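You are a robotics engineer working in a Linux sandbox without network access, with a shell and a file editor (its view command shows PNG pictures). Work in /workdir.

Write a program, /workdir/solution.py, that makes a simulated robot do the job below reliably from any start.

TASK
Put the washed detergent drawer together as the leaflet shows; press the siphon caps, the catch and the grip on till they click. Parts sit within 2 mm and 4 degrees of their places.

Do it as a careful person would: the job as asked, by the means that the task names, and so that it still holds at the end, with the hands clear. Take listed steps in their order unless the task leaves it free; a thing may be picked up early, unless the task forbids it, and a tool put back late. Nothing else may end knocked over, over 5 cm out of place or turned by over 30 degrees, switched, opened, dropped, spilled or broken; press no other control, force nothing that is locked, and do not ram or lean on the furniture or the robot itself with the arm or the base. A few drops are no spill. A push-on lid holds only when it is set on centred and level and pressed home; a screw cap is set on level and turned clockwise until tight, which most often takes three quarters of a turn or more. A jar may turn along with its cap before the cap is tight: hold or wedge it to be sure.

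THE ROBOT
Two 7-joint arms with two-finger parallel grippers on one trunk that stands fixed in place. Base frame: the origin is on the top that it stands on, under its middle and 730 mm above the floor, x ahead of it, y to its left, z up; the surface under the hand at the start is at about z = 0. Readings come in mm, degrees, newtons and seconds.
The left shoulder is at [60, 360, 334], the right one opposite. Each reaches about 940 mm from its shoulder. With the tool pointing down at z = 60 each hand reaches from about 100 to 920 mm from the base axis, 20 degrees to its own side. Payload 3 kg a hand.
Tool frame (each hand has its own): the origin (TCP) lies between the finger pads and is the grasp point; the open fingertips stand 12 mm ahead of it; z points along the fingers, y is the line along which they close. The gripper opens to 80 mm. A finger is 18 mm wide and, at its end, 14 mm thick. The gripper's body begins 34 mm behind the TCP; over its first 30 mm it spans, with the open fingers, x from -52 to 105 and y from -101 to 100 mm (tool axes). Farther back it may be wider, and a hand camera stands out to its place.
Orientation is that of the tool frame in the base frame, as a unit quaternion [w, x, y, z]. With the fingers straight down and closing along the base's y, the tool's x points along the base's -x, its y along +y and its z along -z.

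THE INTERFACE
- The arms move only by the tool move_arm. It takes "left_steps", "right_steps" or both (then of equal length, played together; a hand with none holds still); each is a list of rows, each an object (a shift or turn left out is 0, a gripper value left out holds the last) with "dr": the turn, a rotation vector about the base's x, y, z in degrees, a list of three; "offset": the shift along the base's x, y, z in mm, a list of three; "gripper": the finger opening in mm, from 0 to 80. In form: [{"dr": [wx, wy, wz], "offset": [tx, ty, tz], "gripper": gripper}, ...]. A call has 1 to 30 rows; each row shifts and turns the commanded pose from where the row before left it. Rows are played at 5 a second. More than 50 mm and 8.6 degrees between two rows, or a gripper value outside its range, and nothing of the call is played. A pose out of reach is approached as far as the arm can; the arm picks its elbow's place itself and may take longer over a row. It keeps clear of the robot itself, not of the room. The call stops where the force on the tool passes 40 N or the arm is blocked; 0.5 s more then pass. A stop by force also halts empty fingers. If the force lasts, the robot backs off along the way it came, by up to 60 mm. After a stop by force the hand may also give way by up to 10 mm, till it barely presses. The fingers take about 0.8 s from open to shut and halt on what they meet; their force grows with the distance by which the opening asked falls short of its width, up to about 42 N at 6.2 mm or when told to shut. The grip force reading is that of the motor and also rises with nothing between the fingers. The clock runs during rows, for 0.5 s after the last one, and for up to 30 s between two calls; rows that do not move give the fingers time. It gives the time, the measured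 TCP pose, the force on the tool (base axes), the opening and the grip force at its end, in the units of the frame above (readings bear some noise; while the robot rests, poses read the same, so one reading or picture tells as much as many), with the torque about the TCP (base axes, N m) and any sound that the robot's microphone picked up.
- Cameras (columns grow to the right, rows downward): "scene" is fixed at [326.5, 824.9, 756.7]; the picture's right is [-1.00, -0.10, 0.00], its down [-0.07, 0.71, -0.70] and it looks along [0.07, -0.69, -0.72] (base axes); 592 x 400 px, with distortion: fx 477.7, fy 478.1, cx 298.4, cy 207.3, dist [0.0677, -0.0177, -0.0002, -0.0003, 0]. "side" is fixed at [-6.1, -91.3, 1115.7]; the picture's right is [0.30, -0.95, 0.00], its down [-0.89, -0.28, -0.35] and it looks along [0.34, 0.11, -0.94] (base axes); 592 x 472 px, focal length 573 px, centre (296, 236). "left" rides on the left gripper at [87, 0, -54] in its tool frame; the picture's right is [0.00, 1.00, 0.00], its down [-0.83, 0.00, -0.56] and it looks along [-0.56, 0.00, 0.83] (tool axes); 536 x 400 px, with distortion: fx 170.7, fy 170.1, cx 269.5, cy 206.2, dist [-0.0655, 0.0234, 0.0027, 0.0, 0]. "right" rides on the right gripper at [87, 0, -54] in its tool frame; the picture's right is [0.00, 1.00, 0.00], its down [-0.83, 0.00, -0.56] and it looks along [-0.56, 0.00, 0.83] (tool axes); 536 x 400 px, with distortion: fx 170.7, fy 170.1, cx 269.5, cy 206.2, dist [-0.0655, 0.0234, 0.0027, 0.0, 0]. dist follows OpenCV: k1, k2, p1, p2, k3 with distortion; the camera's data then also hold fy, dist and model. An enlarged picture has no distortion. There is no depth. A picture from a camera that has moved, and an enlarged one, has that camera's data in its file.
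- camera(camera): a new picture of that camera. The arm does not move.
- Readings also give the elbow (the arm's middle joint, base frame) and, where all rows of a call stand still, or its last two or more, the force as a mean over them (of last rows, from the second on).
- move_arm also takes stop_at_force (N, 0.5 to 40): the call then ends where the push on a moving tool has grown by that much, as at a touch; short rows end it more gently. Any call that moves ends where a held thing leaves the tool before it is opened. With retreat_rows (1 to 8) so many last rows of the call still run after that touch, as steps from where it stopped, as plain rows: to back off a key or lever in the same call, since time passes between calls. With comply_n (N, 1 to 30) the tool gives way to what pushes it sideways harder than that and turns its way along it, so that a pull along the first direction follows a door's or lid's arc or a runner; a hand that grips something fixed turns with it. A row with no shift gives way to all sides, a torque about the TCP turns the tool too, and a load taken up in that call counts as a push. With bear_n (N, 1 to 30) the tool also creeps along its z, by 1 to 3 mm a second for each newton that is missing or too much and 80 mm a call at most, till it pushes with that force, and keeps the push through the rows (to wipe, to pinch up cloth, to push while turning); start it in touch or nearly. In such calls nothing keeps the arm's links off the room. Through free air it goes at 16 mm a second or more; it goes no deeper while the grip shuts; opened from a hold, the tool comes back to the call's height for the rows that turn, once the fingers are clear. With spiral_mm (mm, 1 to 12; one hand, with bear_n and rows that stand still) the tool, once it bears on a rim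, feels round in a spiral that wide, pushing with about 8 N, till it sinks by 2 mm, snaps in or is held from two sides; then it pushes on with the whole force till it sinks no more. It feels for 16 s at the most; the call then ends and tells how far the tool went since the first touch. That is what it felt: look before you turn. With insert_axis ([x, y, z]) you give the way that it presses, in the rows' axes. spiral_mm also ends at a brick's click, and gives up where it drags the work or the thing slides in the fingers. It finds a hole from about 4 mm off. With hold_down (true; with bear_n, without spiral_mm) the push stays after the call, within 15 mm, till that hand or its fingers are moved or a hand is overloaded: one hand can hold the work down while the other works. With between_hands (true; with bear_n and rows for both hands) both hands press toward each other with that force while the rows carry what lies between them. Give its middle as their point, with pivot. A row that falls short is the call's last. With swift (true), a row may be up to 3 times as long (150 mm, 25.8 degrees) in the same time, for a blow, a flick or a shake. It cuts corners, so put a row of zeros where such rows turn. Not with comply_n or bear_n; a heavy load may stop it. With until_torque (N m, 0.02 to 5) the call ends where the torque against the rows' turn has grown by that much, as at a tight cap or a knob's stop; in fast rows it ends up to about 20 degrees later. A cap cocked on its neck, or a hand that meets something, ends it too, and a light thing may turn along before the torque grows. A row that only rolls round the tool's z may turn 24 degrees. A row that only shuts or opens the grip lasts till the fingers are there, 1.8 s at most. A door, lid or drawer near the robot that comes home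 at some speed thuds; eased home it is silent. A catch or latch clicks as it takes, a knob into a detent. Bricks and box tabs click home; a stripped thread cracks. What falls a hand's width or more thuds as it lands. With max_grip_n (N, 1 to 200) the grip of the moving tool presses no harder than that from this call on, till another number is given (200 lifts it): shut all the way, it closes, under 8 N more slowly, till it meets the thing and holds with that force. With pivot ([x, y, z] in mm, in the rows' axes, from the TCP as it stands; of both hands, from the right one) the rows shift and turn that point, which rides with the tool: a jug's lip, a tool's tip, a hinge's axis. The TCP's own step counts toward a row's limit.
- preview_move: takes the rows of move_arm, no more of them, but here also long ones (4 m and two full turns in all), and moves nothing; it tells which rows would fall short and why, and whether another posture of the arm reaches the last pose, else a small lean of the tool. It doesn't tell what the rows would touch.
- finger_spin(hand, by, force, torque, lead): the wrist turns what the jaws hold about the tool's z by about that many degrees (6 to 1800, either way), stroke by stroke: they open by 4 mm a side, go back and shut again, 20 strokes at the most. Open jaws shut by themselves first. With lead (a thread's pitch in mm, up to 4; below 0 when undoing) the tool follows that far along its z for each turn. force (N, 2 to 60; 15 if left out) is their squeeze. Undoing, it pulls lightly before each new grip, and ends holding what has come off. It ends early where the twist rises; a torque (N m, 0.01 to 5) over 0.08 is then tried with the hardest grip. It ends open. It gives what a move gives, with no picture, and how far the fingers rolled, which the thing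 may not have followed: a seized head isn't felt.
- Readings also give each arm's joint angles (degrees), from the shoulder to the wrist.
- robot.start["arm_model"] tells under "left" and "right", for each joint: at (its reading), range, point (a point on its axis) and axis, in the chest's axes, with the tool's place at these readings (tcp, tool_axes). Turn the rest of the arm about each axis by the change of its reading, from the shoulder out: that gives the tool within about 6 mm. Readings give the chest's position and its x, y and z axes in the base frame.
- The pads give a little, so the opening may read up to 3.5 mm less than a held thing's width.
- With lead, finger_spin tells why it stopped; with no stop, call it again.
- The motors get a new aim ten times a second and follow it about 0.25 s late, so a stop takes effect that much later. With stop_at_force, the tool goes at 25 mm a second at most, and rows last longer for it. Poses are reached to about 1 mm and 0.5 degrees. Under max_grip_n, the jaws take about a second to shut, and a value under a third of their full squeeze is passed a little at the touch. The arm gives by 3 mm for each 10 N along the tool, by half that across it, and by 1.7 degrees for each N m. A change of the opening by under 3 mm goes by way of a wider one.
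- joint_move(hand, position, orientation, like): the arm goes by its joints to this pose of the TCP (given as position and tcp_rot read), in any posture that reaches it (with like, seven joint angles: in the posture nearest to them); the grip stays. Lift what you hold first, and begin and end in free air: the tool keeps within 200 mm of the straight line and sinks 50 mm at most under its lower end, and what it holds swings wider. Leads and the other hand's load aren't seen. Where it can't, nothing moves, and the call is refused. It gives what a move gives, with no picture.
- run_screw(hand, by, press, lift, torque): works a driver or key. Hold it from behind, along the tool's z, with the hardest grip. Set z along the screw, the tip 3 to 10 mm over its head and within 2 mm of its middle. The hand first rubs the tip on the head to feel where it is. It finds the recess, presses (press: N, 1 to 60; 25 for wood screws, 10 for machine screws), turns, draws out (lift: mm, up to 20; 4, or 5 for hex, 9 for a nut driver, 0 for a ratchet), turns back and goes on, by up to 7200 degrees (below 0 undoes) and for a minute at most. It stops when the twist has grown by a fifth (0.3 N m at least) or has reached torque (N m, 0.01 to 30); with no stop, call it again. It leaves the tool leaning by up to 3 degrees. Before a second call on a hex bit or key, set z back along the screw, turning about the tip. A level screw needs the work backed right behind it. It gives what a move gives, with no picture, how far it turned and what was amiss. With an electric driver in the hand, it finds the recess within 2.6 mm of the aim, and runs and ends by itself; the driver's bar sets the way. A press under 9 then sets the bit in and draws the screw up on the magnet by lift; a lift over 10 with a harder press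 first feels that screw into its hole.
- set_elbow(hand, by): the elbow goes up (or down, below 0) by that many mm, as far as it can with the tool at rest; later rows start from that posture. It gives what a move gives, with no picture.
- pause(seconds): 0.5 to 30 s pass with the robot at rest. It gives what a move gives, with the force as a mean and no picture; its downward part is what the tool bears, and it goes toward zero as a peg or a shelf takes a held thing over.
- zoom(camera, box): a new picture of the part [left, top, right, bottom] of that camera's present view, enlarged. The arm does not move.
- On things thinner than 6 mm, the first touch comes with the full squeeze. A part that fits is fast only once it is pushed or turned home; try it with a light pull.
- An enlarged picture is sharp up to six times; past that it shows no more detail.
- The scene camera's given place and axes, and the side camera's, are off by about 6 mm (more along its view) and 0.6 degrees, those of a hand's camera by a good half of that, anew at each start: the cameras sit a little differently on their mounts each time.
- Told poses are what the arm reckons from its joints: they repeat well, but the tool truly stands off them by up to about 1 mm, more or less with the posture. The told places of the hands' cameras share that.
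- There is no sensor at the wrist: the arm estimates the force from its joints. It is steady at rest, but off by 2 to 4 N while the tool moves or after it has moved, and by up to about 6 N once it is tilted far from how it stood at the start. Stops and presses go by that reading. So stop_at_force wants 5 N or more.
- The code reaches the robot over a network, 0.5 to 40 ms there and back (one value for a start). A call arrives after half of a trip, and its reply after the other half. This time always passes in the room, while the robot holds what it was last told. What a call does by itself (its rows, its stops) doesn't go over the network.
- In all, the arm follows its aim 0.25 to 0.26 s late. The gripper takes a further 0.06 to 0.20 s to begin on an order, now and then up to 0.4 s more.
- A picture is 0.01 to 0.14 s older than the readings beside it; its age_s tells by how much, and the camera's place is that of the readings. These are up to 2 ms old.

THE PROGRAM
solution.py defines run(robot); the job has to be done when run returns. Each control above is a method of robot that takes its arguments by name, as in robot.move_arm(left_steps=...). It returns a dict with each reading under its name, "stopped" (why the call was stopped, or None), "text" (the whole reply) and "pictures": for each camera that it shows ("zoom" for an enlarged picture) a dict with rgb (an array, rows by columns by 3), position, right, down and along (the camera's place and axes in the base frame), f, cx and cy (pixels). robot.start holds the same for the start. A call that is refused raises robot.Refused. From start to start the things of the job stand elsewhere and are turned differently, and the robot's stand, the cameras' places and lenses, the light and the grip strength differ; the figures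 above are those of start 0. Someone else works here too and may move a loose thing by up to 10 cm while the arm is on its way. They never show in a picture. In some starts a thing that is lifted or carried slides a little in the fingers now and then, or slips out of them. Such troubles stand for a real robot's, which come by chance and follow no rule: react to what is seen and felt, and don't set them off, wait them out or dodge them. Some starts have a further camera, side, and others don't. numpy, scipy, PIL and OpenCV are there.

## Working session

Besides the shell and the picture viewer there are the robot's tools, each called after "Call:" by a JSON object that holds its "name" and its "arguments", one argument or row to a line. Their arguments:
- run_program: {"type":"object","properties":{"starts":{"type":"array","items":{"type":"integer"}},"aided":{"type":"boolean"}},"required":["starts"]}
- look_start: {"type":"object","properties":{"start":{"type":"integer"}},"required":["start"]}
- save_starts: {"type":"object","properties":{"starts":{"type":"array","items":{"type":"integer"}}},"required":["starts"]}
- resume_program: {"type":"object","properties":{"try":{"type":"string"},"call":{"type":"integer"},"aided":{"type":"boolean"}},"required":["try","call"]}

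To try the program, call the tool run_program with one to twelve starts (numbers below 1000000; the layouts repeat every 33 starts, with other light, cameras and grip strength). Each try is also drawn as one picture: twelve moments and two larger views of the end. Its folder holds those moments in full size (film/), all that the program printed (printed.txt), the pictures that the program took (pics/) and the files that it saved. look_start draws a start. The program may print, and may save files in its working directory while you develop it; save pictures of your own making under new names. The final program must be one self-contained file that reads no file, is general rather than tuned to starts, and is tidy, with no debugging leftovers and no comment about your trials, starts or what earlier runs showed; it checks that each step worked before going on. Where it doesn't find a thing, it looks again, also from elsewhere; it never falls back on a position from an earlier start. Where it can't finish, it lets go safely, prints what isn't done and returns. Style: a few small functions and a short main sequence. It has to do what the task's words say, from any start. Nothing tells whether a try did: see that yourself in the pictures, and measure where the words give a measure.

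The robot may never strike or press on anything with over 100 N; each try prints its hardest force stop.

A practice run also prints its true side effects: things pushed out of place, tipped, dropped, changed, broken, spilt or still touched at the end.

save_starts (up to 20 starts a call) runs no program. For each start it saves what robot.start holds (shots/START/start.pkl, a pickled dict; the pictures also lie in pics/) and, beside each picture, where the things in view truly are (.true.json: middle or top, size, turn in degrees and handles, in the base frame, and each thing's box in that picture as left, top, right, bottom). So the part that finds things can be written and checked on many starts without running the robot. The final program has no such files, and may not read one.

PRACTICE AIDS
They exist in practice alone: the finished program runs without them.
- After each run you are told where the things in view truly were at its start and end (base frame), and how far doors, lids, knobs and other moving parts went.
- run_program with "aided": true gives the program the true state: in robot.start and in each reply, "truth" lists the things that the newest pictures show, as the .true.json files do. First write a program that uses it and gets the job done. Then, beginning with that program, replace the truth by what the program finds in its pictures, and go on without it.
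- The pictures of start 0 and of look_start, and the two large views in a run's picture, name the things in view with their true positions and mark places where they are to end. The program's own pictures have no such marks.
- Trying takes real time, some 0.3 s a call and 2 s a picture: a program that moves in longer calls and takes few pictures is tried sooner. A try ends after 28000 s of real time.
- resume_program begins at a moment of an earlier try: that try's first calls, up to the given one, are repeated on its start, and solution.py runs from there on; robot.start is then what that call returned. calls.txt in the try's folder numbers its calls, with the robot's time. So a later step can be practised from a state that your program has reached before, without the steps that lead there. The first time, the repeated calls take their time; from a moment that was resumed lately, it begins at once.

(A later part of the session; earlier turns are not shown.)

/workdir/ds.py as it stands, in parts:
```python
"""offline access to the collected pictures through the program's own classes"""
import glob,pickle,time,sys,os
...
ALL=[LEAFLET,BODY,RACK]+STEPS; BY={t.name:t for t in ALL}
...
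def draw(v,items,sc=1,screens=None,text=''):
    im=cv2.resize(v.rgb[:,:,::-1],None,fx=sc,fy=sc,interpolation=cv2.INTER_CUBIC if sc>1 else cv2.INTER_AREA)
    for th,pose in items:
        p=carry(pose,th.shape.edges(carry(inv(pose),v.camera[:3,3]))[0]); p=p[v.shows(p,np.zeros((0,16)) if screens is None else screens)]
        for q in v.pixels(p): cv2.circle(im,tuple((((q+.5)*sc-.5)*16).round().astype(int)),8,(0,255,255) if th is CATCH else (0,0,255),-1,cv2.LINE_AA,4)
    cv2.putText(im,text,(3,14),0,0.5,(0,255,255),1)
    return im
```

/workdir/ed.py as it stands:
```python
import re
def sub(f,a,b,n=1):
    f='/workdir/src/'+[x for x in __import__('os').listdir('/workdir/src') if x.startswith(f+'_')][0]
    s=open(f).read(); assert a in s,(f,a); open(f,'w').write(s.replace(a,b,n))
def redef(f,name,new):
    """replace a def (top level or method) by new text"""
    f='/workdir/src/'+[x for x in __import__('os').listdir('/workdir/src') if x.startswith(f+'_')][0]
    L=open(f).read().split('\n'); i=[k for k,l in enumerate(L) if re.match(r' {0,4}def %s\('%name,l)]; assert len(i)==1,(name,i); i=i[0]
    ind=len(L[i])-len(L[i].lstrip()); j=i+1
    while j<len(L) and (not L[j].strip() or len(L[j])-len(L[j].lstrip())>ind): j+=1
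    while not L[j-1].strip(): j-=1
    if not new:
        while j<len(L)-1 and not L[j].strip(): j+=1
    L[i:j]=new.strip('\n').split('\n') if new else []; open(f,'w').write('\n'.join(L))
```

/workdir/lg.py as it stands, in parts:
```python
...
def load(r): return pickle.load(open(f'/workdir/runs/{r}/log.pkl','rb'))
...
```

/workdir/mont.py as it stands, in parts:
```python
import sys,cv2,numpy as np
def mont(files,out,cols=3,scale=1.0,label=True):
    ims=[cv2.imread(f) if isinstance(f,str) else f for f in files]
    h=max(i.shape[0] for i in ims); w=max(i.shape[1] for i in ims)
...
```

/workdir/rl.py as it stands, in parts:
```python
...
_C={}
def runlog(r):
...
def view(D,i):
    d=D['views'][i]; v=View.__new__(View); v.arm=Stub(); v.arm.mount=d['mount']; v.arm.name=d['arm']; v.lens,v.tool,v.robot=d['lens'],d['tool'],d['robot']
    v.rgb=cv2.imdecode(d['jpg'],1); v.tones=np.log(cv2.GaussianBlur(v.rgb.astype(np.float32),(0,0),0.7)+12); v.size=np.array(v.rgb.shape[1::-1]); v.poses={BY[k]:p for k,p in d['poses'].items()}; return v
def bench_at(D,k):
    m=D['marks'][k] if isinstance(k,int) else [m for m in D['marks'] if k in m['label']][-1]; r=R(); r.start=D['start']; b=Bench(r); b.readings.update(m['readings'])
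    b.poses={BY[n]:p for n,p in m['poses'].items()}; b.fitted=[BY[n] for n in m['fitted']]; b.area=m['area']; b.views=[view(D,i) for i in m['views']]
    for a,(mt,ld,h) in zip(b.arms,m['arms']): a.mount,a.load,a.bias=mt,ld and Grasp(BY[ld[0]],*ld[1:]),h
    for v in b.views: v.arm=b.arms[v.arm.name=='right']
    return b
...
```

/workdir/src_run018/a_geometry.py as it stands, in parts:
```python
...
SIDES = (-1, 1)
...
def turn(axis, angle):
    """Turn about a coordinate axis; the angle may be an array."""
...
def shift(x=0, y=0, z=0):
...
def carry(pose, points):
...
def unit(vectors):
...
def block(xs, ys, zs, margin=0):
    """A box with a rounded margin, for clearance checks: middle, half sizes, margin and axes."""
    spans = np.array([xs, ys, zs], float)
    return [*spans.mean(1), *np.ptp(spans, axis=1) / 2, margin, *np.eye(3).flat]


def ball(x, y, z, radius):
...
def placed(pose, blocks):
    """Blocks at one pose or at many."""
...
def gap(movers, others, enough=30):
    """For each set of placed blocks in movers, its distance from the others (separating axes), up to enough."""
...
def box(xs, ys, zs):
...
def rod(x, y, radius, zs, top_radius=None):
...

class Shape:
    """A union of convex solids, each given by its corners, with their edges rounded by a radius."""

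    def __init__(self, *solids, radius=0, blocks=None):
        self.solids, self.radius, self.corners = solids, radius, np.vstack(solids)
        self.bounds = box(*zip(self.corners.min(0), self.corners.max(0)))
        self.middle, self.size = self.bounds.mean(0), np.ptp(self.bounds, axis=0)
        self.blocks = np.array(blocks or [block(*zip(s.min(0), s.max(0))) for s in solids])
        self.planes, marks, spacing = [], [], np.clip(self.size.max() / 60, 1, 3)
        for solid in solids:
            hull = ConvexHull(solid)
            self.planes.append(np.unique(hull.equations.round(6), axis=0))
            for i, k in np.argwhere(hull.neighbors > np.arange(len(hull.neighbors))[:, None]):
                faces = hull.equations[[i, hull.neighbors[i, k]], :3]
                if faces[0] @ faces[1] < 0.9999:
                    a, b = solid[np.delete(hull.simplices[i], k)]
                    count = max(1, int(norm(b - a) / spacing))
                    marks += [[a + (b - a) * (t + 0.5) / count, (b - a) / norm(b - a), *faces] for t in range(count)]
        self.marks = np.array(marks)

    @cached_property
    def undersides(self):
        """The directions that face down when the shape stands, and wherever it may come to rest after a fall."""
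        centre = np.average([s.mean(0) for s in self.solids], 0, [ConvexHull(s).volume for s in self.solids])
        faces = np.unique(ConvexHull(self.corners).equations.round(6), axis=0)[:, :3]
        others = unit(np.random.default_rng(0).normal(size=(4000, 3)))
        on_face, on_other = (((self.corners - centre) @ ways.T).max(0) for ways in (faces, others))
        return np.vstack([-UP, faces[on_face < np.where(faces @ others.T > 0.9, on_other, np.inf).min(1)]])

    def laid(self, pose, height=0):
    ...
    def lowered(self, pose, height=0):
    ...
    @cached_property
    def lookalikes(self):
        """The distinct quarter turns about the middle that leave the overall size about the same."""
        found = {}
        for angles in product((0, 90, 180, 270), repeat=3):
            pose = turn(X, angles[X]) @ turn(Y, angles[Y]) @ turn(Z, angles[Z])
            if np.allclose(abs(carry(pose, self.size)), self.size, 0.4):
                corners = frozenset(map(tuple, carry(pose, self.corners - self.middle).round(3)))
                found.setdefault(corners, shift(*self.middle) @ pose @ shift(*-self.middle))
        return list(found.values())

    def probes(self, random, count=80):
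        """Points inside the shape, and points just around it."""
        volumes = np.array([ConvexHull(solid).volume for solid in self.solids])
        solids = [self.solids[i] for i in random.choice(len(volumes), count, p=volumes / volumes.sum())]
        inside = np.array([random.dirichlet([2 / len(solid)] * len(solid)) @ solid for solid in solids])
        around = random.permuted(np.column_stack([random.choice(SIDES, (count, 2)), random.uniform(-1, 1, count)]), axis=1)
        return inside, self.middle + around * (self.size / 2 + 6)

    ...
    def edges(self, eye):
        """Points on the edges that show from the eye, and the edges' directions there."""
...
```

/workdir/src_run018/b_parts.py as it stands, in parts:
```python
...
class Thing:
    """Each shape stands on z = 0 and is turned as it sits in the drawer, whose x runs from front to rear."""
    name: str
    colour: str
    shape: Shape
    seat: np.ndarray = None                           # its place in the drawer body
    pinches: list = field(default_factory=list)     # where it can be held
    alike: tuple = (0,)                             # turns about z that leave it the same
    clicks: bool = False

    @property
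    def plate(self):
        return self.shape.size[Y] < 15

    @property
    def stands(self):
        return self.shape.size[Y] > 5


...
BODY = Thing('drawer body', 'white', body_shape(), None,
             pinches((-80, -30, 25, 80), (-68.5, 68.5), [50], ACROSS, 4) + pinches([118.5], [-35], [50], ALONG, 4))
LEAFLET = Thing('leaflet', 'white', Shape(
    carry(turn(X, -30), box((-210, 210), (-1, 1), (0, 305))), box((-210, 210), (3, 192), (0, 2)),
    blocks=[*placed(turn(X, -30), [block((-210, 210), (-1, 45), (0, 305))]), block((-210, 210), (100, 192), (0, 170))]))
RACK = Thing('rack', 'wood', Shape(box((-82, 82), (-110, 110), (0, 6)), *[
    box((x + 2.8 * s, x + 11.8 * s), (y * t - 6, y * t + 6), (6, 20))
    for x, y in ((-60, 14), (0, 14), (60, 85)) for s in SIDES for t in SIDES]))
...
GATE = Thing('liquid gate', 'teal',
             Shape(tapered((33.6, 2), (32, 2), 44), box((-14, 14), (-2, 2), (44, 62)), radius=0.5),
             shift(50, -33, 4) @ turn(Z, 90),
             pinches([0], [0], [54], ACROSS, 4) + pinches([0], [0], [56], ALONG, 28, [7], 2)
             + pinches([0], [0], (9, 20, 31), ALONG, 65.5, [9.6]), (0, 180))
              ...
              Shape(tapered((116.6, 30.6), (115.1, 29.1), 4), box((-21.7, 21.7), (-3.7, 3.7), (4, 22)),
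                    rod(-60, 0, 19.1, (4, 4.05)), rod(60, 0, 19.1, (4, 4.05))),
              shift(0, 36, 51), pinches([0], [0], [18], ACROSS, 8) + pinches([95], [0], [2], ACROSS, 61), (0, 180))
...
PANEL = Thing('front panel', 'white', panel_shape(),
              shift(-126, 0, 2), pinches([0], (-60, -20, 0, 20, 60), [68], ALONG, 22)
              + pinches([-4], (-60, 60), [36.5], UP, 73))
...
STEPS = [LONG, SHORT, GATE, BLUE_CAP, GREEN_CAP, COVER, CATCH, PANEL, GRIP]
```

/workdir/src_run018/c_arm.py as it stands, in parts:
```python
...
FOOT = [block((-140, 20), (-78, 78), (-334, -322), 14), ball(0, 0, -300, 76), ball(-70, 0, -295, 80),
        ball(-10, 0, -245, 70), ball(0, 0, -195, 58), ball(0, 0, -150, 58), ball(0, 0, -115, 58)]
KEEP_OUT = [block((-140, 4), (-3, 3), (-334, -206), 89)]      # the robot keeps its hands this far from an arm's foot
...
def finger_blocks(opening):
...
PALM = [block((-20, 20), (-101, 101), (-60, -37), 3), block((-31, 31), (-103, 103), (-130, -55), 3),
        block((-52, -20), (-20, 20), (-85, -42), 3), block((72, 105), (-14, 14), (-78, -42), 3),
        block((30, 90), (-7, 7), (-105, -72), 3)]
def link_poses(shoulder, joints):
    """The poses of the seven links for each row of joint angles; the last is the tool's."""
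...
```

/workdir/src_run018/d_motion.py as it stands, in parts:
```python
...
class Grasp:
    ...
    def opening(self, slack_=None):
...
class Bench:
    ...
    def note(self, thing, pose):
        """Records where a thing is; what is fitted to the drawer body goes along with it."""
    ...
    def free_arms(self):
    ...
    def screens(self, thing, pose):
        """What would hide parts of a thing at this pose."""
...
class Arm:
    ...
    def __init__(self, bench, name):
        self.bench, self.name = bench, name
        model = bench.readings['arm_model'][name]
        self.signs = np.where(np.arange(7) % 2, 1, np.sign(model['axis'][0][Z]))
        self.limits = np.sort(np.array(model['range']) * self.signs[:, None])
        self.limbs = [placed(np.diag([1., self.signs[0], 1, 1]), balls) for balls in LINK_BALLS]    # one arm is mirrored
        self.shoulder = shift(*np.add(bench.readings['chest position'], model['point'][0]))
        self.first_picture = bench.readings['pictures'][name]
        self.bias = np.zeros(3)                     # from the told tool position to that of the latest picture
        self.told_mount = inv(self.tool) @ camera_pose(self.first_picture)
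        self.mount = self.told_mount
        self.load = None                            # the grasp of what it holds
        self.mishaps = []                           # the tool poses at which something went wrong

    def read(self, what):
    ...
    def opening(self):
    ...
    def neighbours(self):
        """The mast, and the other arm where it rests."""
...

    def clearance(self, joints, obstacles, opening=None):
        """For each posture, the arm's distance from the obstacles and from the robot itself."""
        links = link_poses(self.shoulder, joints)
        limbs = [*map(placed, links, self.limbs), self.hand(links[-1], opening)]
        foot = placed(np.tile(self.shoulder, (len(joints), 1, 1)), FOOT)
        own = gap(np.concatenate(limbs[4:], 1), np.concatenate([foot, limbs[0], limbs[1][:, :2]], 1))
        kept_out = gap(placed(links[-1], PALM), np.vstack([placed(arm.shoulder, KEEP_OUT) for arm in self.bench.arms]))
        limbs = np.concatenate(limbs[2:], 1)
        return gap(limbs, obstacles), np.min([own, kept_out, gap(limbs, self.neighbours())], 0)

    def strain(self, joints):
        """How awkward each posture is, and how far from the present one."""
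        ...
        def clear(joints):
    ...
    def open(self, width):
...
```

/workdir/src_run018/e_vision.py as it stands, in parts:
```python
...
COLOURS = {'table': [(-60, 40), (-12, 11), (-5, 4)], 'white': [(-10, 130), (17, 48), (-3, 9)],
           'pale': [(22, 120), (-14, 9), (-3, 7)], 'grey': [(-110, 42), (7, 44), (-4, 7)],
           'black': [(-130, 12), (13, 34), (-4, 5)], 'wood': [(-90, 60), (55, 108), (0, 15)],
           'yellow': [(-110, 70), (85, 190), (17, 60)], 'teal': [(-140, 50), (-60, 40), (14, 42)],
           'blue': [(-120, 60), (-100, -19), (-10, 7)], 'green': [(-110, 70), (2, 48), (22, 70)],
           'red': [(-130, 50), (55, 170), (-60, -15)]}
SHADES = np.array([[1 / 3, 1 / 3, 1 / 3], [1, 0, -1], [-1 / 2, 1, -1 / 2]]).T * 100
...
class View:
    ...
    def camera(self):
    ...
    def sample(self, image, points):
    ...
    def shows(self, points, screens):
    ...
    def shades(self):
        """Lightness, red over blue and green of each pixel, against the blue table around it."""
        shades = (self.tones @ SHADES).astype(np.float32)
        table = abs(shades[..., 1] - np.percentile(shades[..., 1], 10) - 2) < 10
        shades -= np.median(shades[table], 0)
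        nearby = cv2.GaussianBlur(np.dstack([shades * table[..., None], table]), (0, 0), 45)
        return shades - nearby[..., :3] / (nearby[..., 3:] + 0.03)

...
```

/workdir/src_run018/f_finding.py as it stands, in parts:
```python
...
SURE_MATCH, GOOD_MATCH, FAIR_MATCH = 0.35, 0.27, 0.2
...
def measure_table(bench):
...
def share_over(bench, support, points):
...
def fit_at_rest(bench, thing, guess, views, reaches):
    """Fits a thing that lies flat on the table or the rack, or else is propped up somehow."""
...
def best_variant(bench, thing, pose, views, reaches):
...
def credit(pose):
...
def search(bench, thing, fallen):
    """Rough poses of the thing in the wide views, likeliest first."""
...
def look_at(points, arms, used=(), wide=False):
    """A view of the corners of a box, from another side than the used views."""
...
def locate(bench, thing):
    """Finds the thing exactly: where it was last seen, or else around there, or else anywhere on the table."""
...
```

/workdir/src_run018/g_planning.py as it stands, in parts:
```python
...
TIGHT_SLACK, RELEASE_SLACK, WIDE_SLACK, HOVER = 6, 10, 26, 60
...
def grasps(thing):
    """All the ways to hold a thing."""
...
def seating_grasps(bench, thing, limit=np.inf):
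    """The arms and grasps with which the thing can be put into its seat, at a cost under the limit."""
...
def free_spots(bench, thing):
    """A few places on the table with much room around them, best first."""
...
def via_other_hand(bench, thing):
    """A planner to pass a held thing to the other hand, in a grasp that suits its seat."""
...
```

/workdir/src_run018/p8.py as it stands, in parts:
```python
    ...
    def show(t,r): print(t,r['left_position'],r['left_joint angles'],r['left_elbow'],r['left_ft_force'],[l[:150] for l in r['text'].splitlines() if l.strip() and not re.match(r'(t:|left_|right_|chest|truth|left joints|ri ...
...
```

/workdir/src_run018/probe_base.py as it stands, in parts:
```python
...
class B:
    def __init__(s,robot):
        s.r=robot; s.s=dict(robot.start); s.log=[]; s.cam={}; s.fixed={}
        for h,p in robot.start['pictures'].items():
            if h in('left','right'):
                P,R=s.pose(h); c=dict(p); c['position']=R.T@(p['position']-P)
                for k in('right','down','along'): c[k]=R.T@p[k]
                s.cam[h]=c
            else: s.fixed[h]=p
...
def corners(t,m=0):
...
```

```bash
cd /workdir && cat > e9.py <<'E'
from rl import *
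import collections
def tab(rgb):
    sh=np.log(cv2.GaussianBlur(rgb.astype(np.float32),(0,0),.7)+12)@SHADES
    t=abs(sh[...,1]-np.percentile(sh[...,1],10)-2)<10
    return np.median(sh[t],0)
np.set_printoptions(precision=2,suppress=True,linewidth=200)
OUT=[]
for d in sorted(glob.glob('runs/01[148]_start*/log.pkl')):
    r=d.split('/')[1]; D=runlog(r); ref={a:tab(D['start']['pictures'][a]['rgb']) for a in ('left','right')}; V={}
    for i,f in enumerate(D['fits']):
        th=BY[f['thing']]
        if f['match']<.2 or th is LEAFLET: continue
        if f['view'] not in V: V={f['view']:view(D,f['view'])}
        v=V[f['view']]; pose=f['pose']; eye=carry(inv(pose),v.camera[:3,3])
        p,w,a,b=th.shape.marks.swapaxes(0,1); inner=carry(pose,p-2.5*unit(a+b)); sh=v.shows(inner,f['screens'])
        e=carry(pose,th.shape.edges(eye)[0]); vis=v.shows(e,f['screens']).mean()
        s=v.sample(v.tones,inner[sh][None])[0]@SHADES-ref[v.arm.name] if sh.any() else np.zeros((0,3))
        OUT.append(dict(run=r,i=i,view=f['view'],thing=th.name,match=f['match'],vis=vis,s=s.astype(np.float32),inhand=len(f['a'])>2))
    import rl; rl._C.clear()
pickle.dump(OUT,open('tints.pkl','wb'))
E
time python3 e9.py; cat > e10.py <<'E'
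from ds import *
O=pickle.load(open('tints.pkl','rb'))
def like(s,c):
    low,high=np.transpose(COLOURS[c]); return (0.5+(np.minimum(s-low,high-s)/(16,5,4)).min(-1)).clip(0,1)
best={}
for o in O: k=o['run'],o['view'],o['thing']; best[k]=max(best.get(k,o),o,key=lambda o:o['match'])
for th in ALL[1:]:
    L=[o for o in best.values() if o['thing']==th.name and o['match']>.33 and len(o['s'])]
    f=np.array([like(o['s'],th.colour).mean() for o in L]); t=np.array([like(o['s'],'table').mean() for o in L]); v=np.array([o['vis'] for o in L]); S=np.vstack([o['s'] for o in L])
    print('%-17s'%th.name,len(L),'own',np.percentile(f,[0,2,10,50]),'table',np.percentile(t,[50,90,98,100]),'vis',np.percentile(v,[0,2,10,50]),np.percentile(S,[2,98],axis=0).T.round().ravel())
E
python3 e10.py
```

```text
drawer body       791 own [0.   0.31 0.48 0.75] table [0.   0.   0.01 0.81] vis [0.13 0.23 0.34 0.83] [-70.  80.  22.  38.   1.   5.]
rack              34 own [0.9  0.91 0.92 0.96] table [0. 0. 0. 0.] vis [0.51 0.58 0.65 0.69] [-100.   31.   66.  102.    3.   10.]
long divider      219 own [0.   0.58 0.86 0.97] table [0.   0.04 0.09 0.78] vis [0.56 0.6  0.7  0.92] [-105.   46.   11.   30.   -1.    4.]
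short divider     150 own [0.42 0.44 0.48 0.99] table [0. 0. 0. 0.] vis [0.34 0.47 0.51 0.87] [-79.  41.  60. 147.   8.  38.]
liquid gate       181 own [0.38 0.5  0.76 0.94] table [0.   0.   0.   0.01] vis [0.5  0.51 0.62 0.92] [-91.  30. -53.  19.  15.  45.]
blue siphon cap   89 own [0.77 0.82 0.84 1.  ] table [0.   0.08 0.11 0.13] vis [0.75 0.78 0.81 1.  ] [-74.  38. -69.  -6.  -5.   2.]
green siphon cap  116 own [0.28 0.86 0.94 1.  ] table [0. 0. 0. 0.] vis [0.78 0.8  0.89 1.  ] [-79.  37.   6.  31.  26.  51.]
filling cover     131 own [0.   0.   0.31 0.7 ] table [0.31 0.6  0.66 0.73] vis [0.29 0.39 0.57 1.  ] [-92.  82. -15.  33.  -1.   6.]
release catch     171 own [0.81 0.97 1.   1.  ] table [0. 0. 0. 0.] vis [0.83 0.92 1.   1.  ] [-75.  28.  70. 128. -41. -25.]
front panel       124 own [0.6  0.76 0.85 0.96] table [0.   0.   0.1  0.17] vis [0.76 0.82 0.98 1.  ] [-29.  82.  19.  36.   1.   4.]
pull grip         146 own [0.   0.   0.48 0.84] table [0.03 0.12 0.36 0.83] vis [0.86 0.9  0.94 1.  ] [-92.  19.  -3.  28.  -2.   3.]
real	3m45.051s
user	3m32.891s
sys	0m11.222s
```

```bash
cd /workdir && cat > e10.py <<'E'
from ds import *
O=pickle.load(open('tints.pkl','rb'))
def like(s,c):
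    low,high=np.transpose(COLOURS[c]); return (0.5+(np.minimum(s-low,high-s)/(16,5,4)).min(-1)).clip(0,1)
best={}
for o in O:
    if not o['inhand']: k=o['run'],o['view'],o['thing']; best[k]=max(best.get(k,o),o,key=lambda o:o['match'])
for th in ALL[1:]:
    L=[o for o in best.values() if o['thing']==th.name and o['match']>.3 and len(o['s'])]
    f=np.array([like(o['s'],th.colour).mean() for o in L]); t=np.array([like(o['s'],'table').mean() for o in L]); v=np.array([o['vis'] for o in L]); S=np.vstack([o['s'] for o in L])
    print('%-17s'%th.name,len(L),'own',np.percentile(f,[0,2,10,50]),'table',np.percentile(t,[50,90,98,100]),'vis',np.percentile(v,[0,2,10,50]))
    print('    ',' '.join('%s:f%d(%.2f)'%(L[i]['run'],L[i]['i'],f[i]) for i in np.argsort(f)[:8] if f[i]<.7))
for o in O:
    if o['run']=='018_start121' and o['i'] in (598,599,602,594,596,665): print(o['i'],o['match'],like(o['s'],'white').mean(),like(o['s'],'table').mean())
E
python3 e10.py
```

```text
drawer body       794 own [0.   0.31 0.48 0.75] table [0.   0.   0.01 0.81] vis [0.13 0.23 0.34 0.83]
     014_start52:f42(0.00) 014_start52:f3(0.00) 014_start52:f57(0.00) 014_start52:f193(0.00) 014_start52:f12(0.00) 014_start52:f10(0.00) 014_start52:f49(0.00) 014_start52:f11(0.01)
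rack              34 own [0.9  0.91 0.92 0.96] table [0. 0. 0. 0.] vis [0.51 0.58 0.65 0.69]
     
long divider      196 own [0.   0.63 0.87 0.98] table [0.   0.04 0.08 0.74] vis [0.57 0.6  0.74 0.95]
     014_start52:f39(0.00) 014_start74:f48(0.53) 014_start74:f24(0.54) 014_start74:f210(0.54) 014_start74:f178(0.64) 018_start130:f18(0.65) 018_start123:f18(0.66) 014_start74:f252(0.66)
short divider     122 own [0.42 0.44 0.47 1.  ] table [0. 0. 0. 0.] vis [0.34 0.46 0.51 0.81]
     014_start63:f37(0.42) 011_start76:f29(0.44) 018_start131:f31(0.44) 014_start44:f99(0.44) 011_start92:f43(0.46) 014_start63:f43(0.46) 018_start123:f31(0.46) 011_start68:f29(0.46)
liquid gate       168 own [0.61 0.71 0.77 0.95] table [0. 0. 0. 0.] vis [0.5  0.51 0.62 0.92]
     018_start115:f195(0.61) 011_start70:f97(0.68)
blue siphon cap   61 own [0.84 0.96 1.   1.  ] table [0.   0.   0.   0.01] vis [1. 1. 1. 1.]
     
green siphon cap  89 own [0.28 0.82 0.99 1.  ] table [0. 0. 0. 0.] vis [1. 1. 1. 1.]
     014_start52:f75(0.28) 014_start52:f77(0.32)
filling cover     104 own [0.   0.   0.57 0.72] table [0.26 0.57 0.63 0.68] vis [0.29 0.32 0.71 1.  ]
     018_start126:f71(0.00) 018_start126:f77(0.00) 018_start126:f81(0.00) 018_start126:f87(0.00) 018_start126:f90(0.00) 018_start126:f93(0.00) 018_start126:f65(0.00) 018_start126:f70(0.00)
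release catch     146 own [0.81 0.97 1.   1.  ] table [0. 0. 0. 0.] vis [1. 1. 1. 1.]
     
front panel       112 own [0.6  0.76 0.84 0.98] table [0.   0.   0.17 0.17] vis [0.79 0.88 1.   1.  ]
     018_start131:f257(0.60)
pull grip         118 own [0.   0.   0.44 0.82] table [0.04 0.14 0.43 0.83] vis [1. 1. 1. 1.]
     014_start52:f191(0.00) 014_start52:f179(0.00) 014_start52:f181(0.00) 014_start52:f164(0.00) 014_start70:f394(0.12) 014_start86:f385(0.27) 018_start99:f157(0.30) 018_start114:f189(0.33)
594 0.28841565336835695 0.8715460683099734 0.0
596 0.27234655699947874 0.8700656441287098 0.0
598 0.3282657925651933 0.7551705776010653 0.1764248190782009
599 0.28952676094901486 0.7413492842595972 0.17705360192518965
602 0.24720452386767006 0.5518360640588309 0.4472934472934473
665 0.39120421216594137 0.9998546186038572 0.0
```

```bash
cd /workdir && python3 - <<'E'
from rl import *
O=pickle.load(open('tints.pkl','rb'))
for r,i in (('014_start52',42),('014_start70',394),('018_start99',157),('018_start114',189),('018_start131',31),('014_start74',48),('018_start131',257)):
    o=[o for o in O if o['run']==r and o['i']==i][0]; print(r,i,o['thing'],np.percentile(o['s'],[10,50,90],axis=0).T.round().ravel())
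D=runlog('014_start52')
ims=[D['start']['pictures'][a]['rgb'][...,::-1].copy() for a in ('left','right')]
for r,i in (('014_start70',394),('018_start99',157),('018_start131',31),('018_start131',257)):
    D=runlog(r); f=D['fits'][i]; ims.append(draw(view(D,f['view']),[(BY[f['thing']],f['pose'])],1,f['screens'],f"{r} {i} {f['match']:.2f}"))
mont(ims,'pics/m.png',3,.6)
E
```

```text
014_start52 42 drawer body [-50.   2.  51.   6.   9.  12.  -0.   1.   2.]
014_start70 394 pull grip [-58.  12.  22.   3.  16.  26.  -1.  -0.   2.]
018_start99 157 pull grip [-70. -27.  19.   7.  20.  27.  -1.   0.   2.]
018_start114 189 pull grip [-81. -30.  17.   6.  17.  26.  -1.   0.   1.]
018_start131 31 short divider [-60. -40.  -4.  61.  72. 128.   8.  12.  34.]
014_start74 48 long divider [20. 40. 53. 21. 23. 24.  1.  1.  2.]
018_start131 257 front panel [-37.  -2.  47.  32.  34.  37.   2.   3.   4.]
```

View /workdir/pics/m.png

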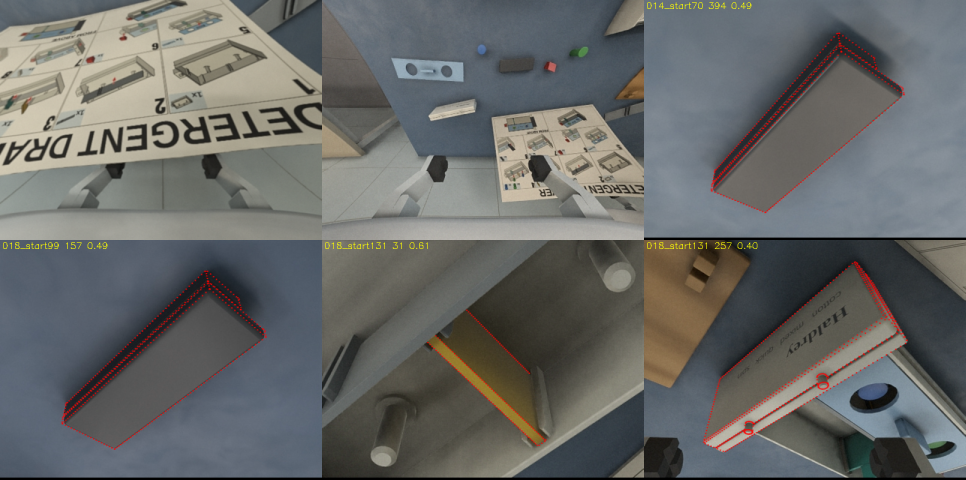

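```bash
cd /workdir && python3 - <<'E'
import glob,re,collections
R=collections.defaultdict(list)
for f in sorted(glob.glob('runs/01[48]_*/log.txt')):
    cur=None; n=0
    for l in open(f):
        if m:=re.search(r'> assemble (.*)',l): cur=m[1].split()[-1] if 'cap' in m[1] else m[1]
        if '> press_home' in l: n=0
        if 'feel_around' in l: n+=1
        if m:=re.search(r'left over \[(.*)\]',l): R[cur].append((float(m[1].split()[2]),n))
for k,v in R.items(): print(k,' '.join('%.1f%s'%(z,'*'*n) for z,n in sorted(v)))
E
```

```text
long divider -1.2 -0.3 -0.3 -0.2 -0.1 -0.1 0.0 0.0 0.0 -0.0 0.0 0.1 0.1 0.2 0.2 0.2 0.3 0.4 0.5 0.6 0.8 3.0
short divider -1.0 -0.2 -0.2 -0.1 -0.1 0.0 -0.0 -0.0 0.1 0.2 0.3 0.4 0.4 0.4 0.5 0.5 0.6 0.7 0.8 1.0 1.1
liquid gate -1.5 -0.7 -0.6 -0.3 -0.3* -0.2 -0.0 0.0 -0.0 0.0 0.1 0.2 0.3 0.3 0.3 0.4 0.6 0.6 0.7 0.8
cap -7.0 -6.7 -5.4 -5.1 -4.9 -2.3 -2.1 -2.0 -1.5 -1.3 -0.9 -0.8 -0.7 -0.6 -0.5 -0.5 -0.5 -0.3 -0.3 -0.3 -0.2 -0.2 -0.2 -0.2 -0.2 -0.2 -0.2 -0.2 -0.2 -0.1 -0.1 -0.1 -0.1 0.0 0.2 0.2 0.3 0.3 0.4
filling cover -1.0* -0.8* -0.7* -0.4* -0.4* -0.2 -0.1 -0.0* -0.0* 0.1* 0.1** 0.2 0.2* 0.3 0.3 0.3* 0.5* 0.6* 2.1*
release catch -3.7 -2.4 -0.9 0.0 0.1 0.4 0.4 0.4 0.4 0.5 0.5 0.5 0.5 0.6 0.6 0.7 0.8 1.1
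front panel -1.4 -0.8 -0.8 -0.8* -0.2 -0.2* -0.1 0.1 0.2* 0.3 0.3* 0.4 0.4 0.6 0.7 1.2 1.4 1.4 2.3
pull grip -1.0 -0.9 -0.3 -0.2 0.1 0.3 0.3 0.3* 0.4 0.4 0.5 0.6 0.6 0.6* 0.8 0.8 1.0 1.0
```

```bash
cd /workdir && cat > e8.py <<'E'
from rl import *
import ds
D=runlog('018_start130')
wrist = [ball(0, 0, -132, 47), ball(0, 0, -187, 48)]
for k in (45,66):
    b=bench_at(D,k); a=[a for a in b.arms if a.load][0]; given=a.load; print(a.name,inv(given.pose)[:3].round(1).tolist())
    hand = placed(inv(given.pose), wrist + PALM + finger_blocks(given.opening(RELEASE_SLACK)))
    print(sorted([float(gap(placed(inv(t.pose)[None], wrist + PALM + finger_blocks(t.opening())), hand)[0].round(1)) for x,t in seating_grasps(b,GATE) if x is not a]))
    print(free_spots(b,GATE)[:3])
    P=via_other_hand(b,GATE)
    for g in grasps(GATE):
        if g.width>60 and abs(inv(g.pose)[1,2])>.9: print(inv(g.pose)[2,[0,2,3]].round(2),[round(P(x,g)[0],1) for x in b.arms],end=';')
    print()
E
python3 e8.py
```

```text
right [[0.0, -1.0, 0.0, 0.2], [0.0, -0.0, -1.0, 10.2], [1.0, 0.0, 0.0, 8.6]]
[-30.3, -30.3, -29.3, -29.3, -28.7, -28.7, -23.3, -23.3, -23.1, -23.1, -21.7, -21.7, -19.4, -18.3, -18.3, -15.9, -14.8, -14.8, -14.7, -8.5, -7.5, -5.8, -3.6, -2.5, 2.5, 8.6]
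[array([ 625., -275.,    0.]), array([625., 475.,   0.]), array([ 200., -100.,    0.])]
[ 0.97 -0.26 11.48] [inf, inf];[ 0.97 -0.26 11.48] [inf, inf];[ 1. -0.  9.] [inf, inf];[ 1. -0.  9.] [inf, inf];[0.97 0.26 6.52] [np.float64(5.8), np.float64(5.6)];[0.97 0.26 6.52] [np.float64(5.7), np.float64(5.7)];[-0.97  0.26  6.52] [np.float64(2.6), np.float64(2.9)];[-0.97  0.26  6.52] [np.float64(2.9), np.float64(2.7)];[-1.  0.  9.] [np.float64(2.3), np.float64(2.5)];[-1.  0.  9.] [np.float64(2.4), np.float64(2.2)];[-0.97 -0.26 11.48] [np.float64(5.1), np.float64(5.1)];[-0.97 -0.26 11.48] [np.float64(5.2), np.float64(5.7)];[ 0.97 -0.26 22.48] [inf, inf];[ 0.97 -0.26 22.48] [inf, inf];[ 1. -0. 20.] [inf, inf];[ 1. -0. 20.] [inf, inf];[ 0.97  0.26 17.52] [np.float64(5.8), np.float64(5.6)];[ 0.97  0.26 17.52] [np.float64(5.7), np.float64(5.7)];[-0.97  0.26 17.52] [np.float64(2.5), np.float64(2.9)];[-0.97  0.26 17.52] [np.float64(2.9), np.float64(2.7)];[-1.  0. 20.] [np.float64(3.3), np.float64(3.4)];[-1.  0. 20.] [np.float64(3.4), np.float64(3.2)];[-0.97 -0.26 22.48] [inf, inf];[-0.97 -0.26 22.48] [inf, inf];[ 0.97 -0.26 33.48] [inf, inf];[ 0.97 -0.26 33.48] [inf, inf];[ 1. -0. 31.] [inf, inf];[ 1. -0. 31.] [inf, inf];[ 0.97  0.26 28.52] [np.float64(5.8), np.float64(5.6)];[ 0.97  0.26 28.52] [np.float64(5.7), np.float64(5.8)];[-0.97  0.26 28.52] [np.float64(2.5), np.float64(2.8)];[-0.97  0.26 28.52] [np.float64(2.9), np.float64(2.7)];[-1.  0. 31.] [np.float64(5.3), np.float64(5.7)];[-1.  0. 31.] [np.float64(5.4), np.float64(5.3)];[-0.97 -0.26 33.48] [inf, inf];[-0.97 -0.26 33.48] [inf, inf];
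left [[0.0, 1.0, -0.0, 0.2], [0.0, -0.0, -1.0, 9.9], [-1.0, 0.0, -0.0, 31.3]]
[-13.3, -9.7, -4.6, -4.3, -4.3, -4.1, -3.8, -2.7, -2.7, -2.4, -2.4, 1.5, 1.5, 2.2, 2.4, 2.7, 2.7, 2.9, 4.3, 4.3, 4.6, 4.6, 8.5, 8.5, 12.0, 12.0]
[array([ 500., -500.,    0.]), array([625., 475.,   0.]), array([ 575., -200.,    0.])]
[ 0.97 -0.26 11.48] [inf, inf];[ 0.97 -0.26 11.48] [inf, inf];[ 1. -0.  9.] [inf, inf];[ 1. -0.  9.] [inf, inf];[0.97 0.26 6.52] [np.float64(5.8), np.float64(5.5)];[0.97 0.26 6.52] [np.float64(5.7), np.float64(5.5)];[-0.97  0.26  6.52] [np.float64(2.2), np.float64(2.6)];[-0.97  0.26  6.52] [np.float64(2.3), np.float64(2.6)];[-1.  0.  9.] [np.float64(2.2), np.float64(2.4)];[-1.  0.  9.] [np.float64(2.4), np.float64(2.1)];[-0.97 -0.26 11.48] [np.float64(5.0), np.float64(5.1)];[-0.97 -0.26 11.48] [np.float64(5.4), np.float64(5.4)];[ 0.97 -0.26 22.48] [inf, inf];[ 0.97 -0.26 22.48] [inf, inf];[ 1. -0. 20.] [inf, inf];[ 1. -0. 20.] [inf, inf];[ 0.97  0.26 17.52] [np.float64(5.8), np.float64(5.7)];[ 0.97  0.26 17.52] [np.float64(5.8), np.float64(5.7)];[-0.97  0.26 17.52] [np.float64(2.2), np.float64(2.7)];[-0.97  0.26 17.52] [np.float64(2.3), np.float64(2.9)];[-1.  0. 20.] [np.float64(3.2), np.float64(3.5)];[-1.  0. 20.] [np.float64(3.3), np.float64(3.1)];[-0.97 -0.26 22.48] [inf, inf];[-0.97 -0.26 22.48] [inf, inf];[ 0.97 -0.26 33.48] [inf, inf];[ 0.97 -0.26 33.48] [inf, inf];[ 1. -0. 31.] [inf, inf];[ 1. -0. 31.] [inf, inf];[ 0.97  0.26 28.52] [np.float64(5.8), np.float64(5.6)];[ 0.97  0.26 28.52] [np.float64(5.8), np.float64(5.6)];[-0.97  0.26 28.52] [np.float64(2.2), np.float64(2.6)];[-0.97  0.26 28.52] [np.float64(2.3), np.float64(2.8)];[-1.  0. 31.] [np.float64(5.0), np.float64(5.3)];[-1.  0. 31.] [np.float64(5.1), np.float64(5.3)];[-0.97 -0.26 33.48] [inf, inf];[-0.97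 -0.26 33.48] [inf, inf];
```

```bash
cd /workdir && cat > edit1.py <<'E'
from ed import *
# ---- geometry
sub('a','''        self.middle, self.size = self.bounds.mean(0), np.ptp(self.bounds, axis=0)
''','''        self.middle, self.size = self.bounds.mean(0), np.ptp(self.bounds, axis=0)
        self.volumes = np.array([ConvexHull(solid).volume for solid in solids])
        self.centre = np.average([solid.mean(0) for solid in solids], 0, self.volumes)
''')
sub('a','''        centre = np.average([s.mean(0) for s in self.solids], 0, [ConvexHull(s).volume for s in self.solids])
''','')
sub('a','self.corners - centre','self.corners - self.centre')
redef('a','lookalikes','''
    def lookalikes(self):
        """The distinct quarter turns about the centre that leave the overall size about the same."""
        found = {}
        for angles in product((0, 90, 180, 270), repeat=3):
            pose = turn(X, angles[X]) @ turn(Y, angles[Y]) @ turn(Z, angles[Z]) @ shift(*-self.centre)
            if np.allclose(abs(pose[:3, :3]) @ self.size, self.size, 0.4):
                found.setdefault(self.imprint(pose), shift(*self.centre) @ pose)
        return list(found.values())

    def imprint(self, pose):
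        """A key that is the same for poses which look the same."""
        return frozenset(map(tuple, (carry(pose, self.corners) + 0.001).round(1)))
''')
sub('a','    def probes(self','    @cached_property\n    def probes(self')
redef('a','probes','''
    def probes(self):
        """Points inside the shape, and points just around it."""
        random, count = np.random.default_rng(0), 80
        solids = [self.solids[i] for i in random.choice(len(self.solids), count, p=self.volumes / self.volumes.sum())]
        inside = np.array([random.dirichlet([2 / len(solid)] * len(solid)) @ solid for solid in solids])
        around = np.column_stack([random.choice(SIDES, (count, 2)), random.uniform(-1, 1, count)])
        return inside, self.middle + random.permuted(around, axis=1) * (self.size / 2 + 6)
''')
sub('b','''
    @property
    def stands(self):
        return self.shape.size[Y] > 5
''','')
# ---- motion
redef('d','clearance','''
    def clearance(self, joints, obstacles, opening=None):
        """For each posture, the hand's distance from the obstacles, and the least of the arm's other distances."""
        links = link_poses(self.shoulder, joints)
        limbs, hand = list(map(placed, links, self.limbs)), self.hand(links[-1], opening)
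        base = np.hstack([placed(np.tile(self.shoulder, (len(joints), 1, 1)), FOOT), limbs[0], limbs[1][:, :2]])
        feet = np.vstack([placed(arm.shoulder, KEEP_OUT) for arm in self.bench.arms])
        others = [gap(np.hstack([*limbs[4:], hand]), base), gap(placed(links[-1], PALM), feet),
                  gap(np.hstack([*limbs[2:], hand]), self.neighbours()), gap(np.hstack(limbs[2:]), obstacles)]
        return gap(hand, obstacles), np.min(others, 0)
''')
sub('d','''        self.load = None                            # the grasp''','''        self.table_shade = np.zeros(3)              # how its camera renders the table
        self.load = None                            # the grasp''')
# ---- vision
sub('e','''        shades -= np.median(shades[table], 0)
''','''        self.table_shade = np.median(shades[table], 0)
        shades -= self.table_shade
''')
E
grep -n "shades\|likeness" src/[a-h]_*.py
```

```text
src/e_vision.py:55:    def shades(self):
src/e_vision.py:57:        shades = (self.tones @ SHADES).astype(np.float32)
src/e_vision.py:58:        table = abs(shades[..., 1] - np.percentile(shades[..., 1], 10) - 2) < 10
src/e_vision.py:59:        shades -= np.median(shades[table], 0)
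src/e_vision.py:60:        nearby = cv2.GaussianBlur(np.dstack([shades * table[..., None], table]), (0, 0), 45)
src/e_vision.py:61:        return shades - nearby[..., :3] / (nearby[..., 3:] + 0.03)
src/e_vision.py:63:    def likeness(self, colours):
src/e_vision.py:65:        depths = [(np.minimum(self.shades - low, high - self.shades) / (16, 5, 4)).min(2) for low, high in ranges]
src/e_vision.py:85:    maps = [np.dstack([view.likeness(colours) * part, part]).astype(np.float32) for view, part in zip(views, clear)]
```

```bash
cd /workdir && python3 - <<'E'
s=open('edit1.py').read()
s=s[:s.index('# ---- vision')]
s+=r"""
# ---- vision
sub('e','''    @cached_property
    def shades(self):''','''    @cached_property
    def table(self):
        \"\"\"Which pixels of a wide view show the table, the bluest of the large things in it.\"\"\"
        warmth = self.tones @ SHADES[:, 1]
        return abs(warmth - np.percentile(warmth, 10) - 2) < 10

    @property
    def table_tone(self):
        return np.median(self.tones[self.table], 0)

    @cached_property
    def shades(self):''')
redef('e','shades','''
    def shades(self):
        \"\"\"Lightness, red over blue and green of each pixel, against the table around it.\"\"\"
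        shades = ((self.tones - self.table_tone) @ SHADES).astype(np.float32)
        nearby = cv2.GaussianBlur(np.dstack([shades * self.table[..., None], self.table]), (0, 0), 45)
        return shades - nearby[..., :3] / (nearby[..., 3:] + 0.03)
''')
sub('e','shape.probes(random)','shape.probes')
sub('e','''def candidates(''','''def hue_match(thing, pose, views, screens):
    \"\"\"How well the views show the thing's hue where it would be at this pose (0 to 1).\"\"\"
    points, (low, high) = carry(pose, thing.shape.probes[0]), np.transpose(COLOURS[thing.colour])
    shades = np.vstack([view.sample(view.tones, points[None])[0, view.shows(points, screens)] - view.arm.table_tone
                        for view in views]) @ SHADES
    likeness = (1 + np.minimum(shades - low, high - shades)[:, 1:].min(1) / 10).clip(0, 1)
    return min(1, 1.1 * likeness.sum() / (len(likeness) + 1)) ** 2


def candidates(''')
sub('d','self.table_shade = np.zeros(3)  ','self.table_tone = None          ')
sub('f','''def measure_table(bench):
''','''def measure_table(bench):
    for arm in bench.arms:
        arm.table_tone = np.median([view.table_tone for view in bench.views if view.arm is arm], 0)
''')
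redef('f','inspect','''
def inspect(bench, thing, guess):
    \"\"\"Looks closely where the thing is supposed to be, till it is clear how it lies. Tells whether it is there.\"\"\"
    views, pose, reaches = [], guess, (max(16, thing.shape.size.max() / 6), 16, 6, 2.5, 1.5)
    while len(views) < 4:
        views.append(look_at(carry(pose, thing.shape.bounds), bench.free_arms(), views))
        pose = best_variant(bench, thing, pose, views[-1:], reaches)[0]
        options = [fit_at_rest(bench, thing, p, views[-1:], reaches[1:])[0] for p in variants(thing, pose)]
        matches = np.array([[fit_by_hue(bench, thing, p, [view], reaches[2:])[1] for view in views] for p in options])
        totals = matches.sum(1) * [credit(p) for p in options]
        pose, best, rivals = options[totals.argmax()], matches[totals.argmax()], np.sort(totals)[:-1]
        if best[-1] > GOOD_MATCH and totals.max() - rivals.max(initial=GOOD_MATCH) > 0.12:
            break
        if best.max() < GOOD_MATCH:
            pose = guess
            if len(views) >= 2:
                return False
    on_rack = thing in STEPS and share_over(bench, RACK, carry(pose, thing.shape.corners)) == 1
    bench.note(thing, thing.shape.raised(pose, RACK_FLOOR * on_rack))
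    bench.rough.discard(thing)
    return True
''')
sub('f','''def variants(''','''def fit_by_hue(bench, thing, guess, views, reaches):
    \"\"\"Like fit_at_rest, but the match also takes the thing's hue into account.\"\"\"
    pose, match = fit_at_rest(bench, thing, guess, views, reaches)
    return pose, match * hue_match(thing, pose, views, bench.screens(thing, pose))


def variants(''')
sub('f','results = [fit_at_rest(bench, thing, variant','results = [fit_by_hue(bench, thing, variant')
sub('f','''        start = max(guess, thing.shape.lowered(guess, 6 * on_rack), key=lambda pose: pose[Z, 3])
''','''        start = thing.shape.raised(guess, RACK_FLOOR * on_rack)
''')
sub('f','6 * round(on_rack)','RACK_FLOOR * round(on_rack)')
sub('b',"RACK = Thing('rack', 'wood', Shape(box((-82, 82), (-110, 110), (0, 6))","RACK_FLOOR = 6\nRACK = Thing('rack', 'wood', Shape(box((-82, 82), (-110, 110), (0, RACK_FLOOR))")
sub('a','''    @cached_property
    def lookalikes''','''    def raised(self, pose, height):
        \"\"\"The pose, lifted if need be so that nothing of the shape lies under this height.\"\"\"
        return max(pose, self.lowered(pose, height), key=itemgetter((Z, 3)))

    @cached_property
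    def lookalikes''')
sub('f','''    inspect(bench, RACK, bench.poses[RACK])
''','''    with suppress(Failed):
        locate(bench, RACK)
''')
"""
open('edit1.py','w').write(s)
E
python3 edit1.py && python3 - <<'E'
from ds import *
for t in ALL: print(t.name,len(t.shape.lookalikes),t.shape.centre.round(1),len(t.shape.undersides))
E
cd src_run018 && python3 - <<'E'
import glob
for f in sorted(glob.glob('[ab]_*.py')): exec(open(f).read())
print([len(t.shape.lookalikes) for t in [LEAFLET,BODY,RACK]+STEPS])
E
```

```text
leaflet 8 [ 0.  84.4 81.9] 4
drawer body 4 [ 8.7  1.4 16.3] 3
rack 8 [0.  0.  3.8] 3
long divider 4 [ 1.6  0.  25.8] 8
short divider 4 [ 0.   0.  23.5] 3
liquid gate 4 [ 0.   0.  26.6] 3
blue siphon cap 2 [-0.  0. 21.] 27
green siphon cap 2 [-0.  0. 21.] 27
filling cover 2 [0. 0. 3.] 4
release catch 24 [-1.1  0.  11.4] 7
front panel 4 [-2.4 -0.  39.9] 4
pull grip 4 [3.7 0.  9. ] 4
[8, 4, 8, 4, 4, 4, 2, 2, 2, 24, 4, 4]
```

```bash
cd /workdir && python3 - <<'E'
s=open('rl.py').read()
s=s.replace("v.poses={BY[k]:p for k,p in d['poses'].items()}; return v","v.poses={BY[k]:p for k,p in d['poses'].items()}\n    if 'tone' not in D:\n        D['tone']={}; W=[view(D,k) for k in range(8) if D['views'][k]['wide']]; D['tone']={a:np.median([w.table_tone for w in W if w.arm.name==a],0) for a in ('left','right')}\n    v.arm.table_tone=D['tone'].get(d['arm']); return v")
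s=s.replace("    for v in b.views: v.arm=b.arms[v.arm.name=='right']","    view(D,0)\n    for a in b.arms: a.table_tone=D['tone'][a.name]\n    for v in b.views: v.arm=b.arms[v.arm.name=='right']")
open('rl.py','w').write(s)
E
cat > e9.py <<'E'
from rl import *
import rl
np.set_printoptions(precision=2,suppress=True,linewidth=200)
OUT=[]
for d in sorted(glob.glob('runs/01[48]_start*/log.pkl')):
    r=d.split('/')[1]; D=runlog(r); best={}
    for i,f in enumerate(D['fits']):
        k=f['view'],f['thing']
        if f['match']>.3 and len(f['a'])<=2 and (k not in best or f['match']>D['fits'][best[k]]['match']): best[k]=i
    for i in best.values():
        f=D['fits'][i]; OUT.append((f['thing'],r,i,hue_match(BY[f['thing']],f['pose'],[view(D,f['view'])],f['screens'])))
    if r=='018_start121': print([(i,round(hue_match(PANEL,D['fits'][i]['pose'],[view(D,D['fits'][i]['view'])],D['fits'][i]['screens']),2)) for i in (594,596,598,599,602,665)])
    rl._C.clear()
for th in ALL[1:]:
    L=sorted([o for o in OUT if o[0]==th.name],key=lambda o:o[3])
    print('%-17s'%th.name,len(L),np.percentile([o[3] for o in L],[0,2,10,50]),' '.join('%s:f%d(%.2f)'%o[1:] for o in L[:4] if o[3]<.75))
E
python3 e9.py
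```

```text
[(594, 1), (596, 1), (598, np.float64(0.99)), (599, 1), (602, np.float64(0.71)), (665, 1)]
drawer body       530 [0.87 1.   1.   1.  ] 
rack              23 [1. 1. 1. 1.] 
long divider      153 [1. 1. 1. 1.] 
short divider     74 [0.12 0.18 0.41 1.  ] 018_start123:f31(0.12) 018_start121:f495(0.17) 018_start114:f36(0.18) 014_start63:f43(0.21)
liquid gate       90 [0.63 0.93 1.   1.  ] 018_start115:f57(0.63)
blue siphon cap   42 [0.97 0.99 1.   1.  ] 
green siphon cap  72 [1. 1. 1. 1.] 
filling cover     78 [0.   0.   0.51 0.93] 018_start126:f65(0.00) 018_start126:f70(0.00) 018_start126:f77(0.00) 018_start126:f81(0.00)
release catch     66 [1. 1. 1. 1.] 
front panel       84 [0.89 0.97 1.   1.  ] 
pull grip         92 [0.78 0.83 0.95 1.  ] 
```

```bash
cd /workdir && python3 - <<'E'
from ed import *
redef('a','__init__','''
    def __init__(self, *solids, radius=0, blocks=None, lines=()):
        self.solids, self.radius, self.corners = solids, radius, np.vstack(solids)
        self.bounds = box(*zip(self.corners.min(0), self.corners.max(0)))
        self.middle, self.size = self.bounds.mean(0), np.ptp(self.bounds, axis=0)
        self.volumes = np.array([ConvexHull(solid).volume for solid in solids])
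        self.centre = np.average([solid.mean(0) for solid in solids], 0, self.volumes)
        self.blocks = np.array(blocks or [block(*zip(s.min(0), s.max(0))) for s in solids])
        self.planes = [np.unique(ConvexHull(solid).equations.round(6), axis=0) for solid in solids]
        spacing = np.clip(self.size.max() / 60, 1, 3)
        marks = np.vstack([edge_marks(solid, spacing) for solid in solids])
        self.fringe = marks[:, 0] - 2.5 * unit(marks[:, 2] + marks[:, 3])      # points just inside the edges
        self.marks = np.vstack([marks, *[edge_marks(solid, spacing) for solid in lines]])
''')
sub('a','''class Shape:
    """A union of convex solids, each given by its corners, with their edges rounded by a radius."""
''','''def edge_marks(solid, spacing):
    """Points along a convex solid's edges, each with the edge's direction and the normals of its two faces."""
    hull, marks = ConvexHull(solid), []
    for i, k in np.argwhere(hull.neighbors > np.arange(len(hull.neighbors))[:, None]):
        faces = hull.equations[[i, hull.neighbors[i, k]], :3]
        if faces[0] @ faces[1] < 0.9999:
            a, b = solid[np.delete(hull.simplices[i], k)]
            count = max(1, int(norm(b - a) / spacing))
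            marks += [[a + (b - a) * (t + 0.5) / count, unit(b - a), *faces] for t in range(count)]
    return marks


class Shape:
    """A union of convex solids, each given by its corners, with their edges rounded by a radius.
    Lines are flat solids whose edges only show."""
''')
sub('b','''                    rod(-60, 0, 19.1, (4, 4.05)), rod(60, 0, 19.1, (4, 4.05))),''','''                    lines=[rod(60 * side, 0, 19.1, (4, 4.05)) for side in SIDES]),''')
redef('e','hue_match','''
def hue_match(thing, pose, views, screens):
    """How well the views show the thing's hue where it would be at this pose (0 to 1)."""
    points, (low, high) = carry(pose, thing.shape.fringe), np.transpose(COLOURS[thing.colour])
    shades = np.vstack([view.sample(view.tones, points[None])[0, view.shows(points, screens)] - view.arm.table_tone
                        for view in views]) @ SHADES
    likeness = (1 + 2 * np.minimum(shades - low, high - shades) / (high - low))[:, 1:].min(1).clip(0, 1)
    return (likeness.sum() / (len(likeness) + 1)) ** 2
''')
E
python3 e9.py
```

```text
[(594, np.float64(1.0)), (596, np.float64(1.0)), (598, np.float64(0.75)), (599, np.float64(0.71)), (602, np.float64(0.34)), (665, np.float64(1.0))]
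drawer body       530 [0.61 0.92 0.97 1.  ] 014_start34:f182(0.61)
rack              23 [0.92 0.92 0.94 0.99] 
long divider      153 [0.92 0.93 0.97 1.  ] 
short divider     74 [0.42 0.53 0.7  0.99] 014_start63:f37(0.42) 018_start121:f495(0.52) 018_start123:f31(0.53) 014_start63:f43(0.59)
liquid gate       90 [0.79 0.85 0.94 0.99] 
blue siphon cap   42 [0.97 0.99 1.   1.  ] 
green siphon cap  72 [1. 1. 1. 1.] 
filling cover     78 [0.   0.   0.43 0.98] 018_start126:f65(0.00) 018_start126:f70(0.00) 018_start126:f71(0.00) 018_start126:f77(0.00)
release catch     66 [0.94 0.98 0.99 1.  ] 
front panel       84 [0.67 0.72 0.99 1.  ] 014_start86:f246(0.67) 014_start63:f184(0.68) 018_start121:f625(0.74)
pull grip         92 [0.54 0.56 0.7  0.89] 014_start70:f394(0.54) 018_start108:f187(0.55) 018_start104:f215(0.56) 014_start74:f69(0.59)
```

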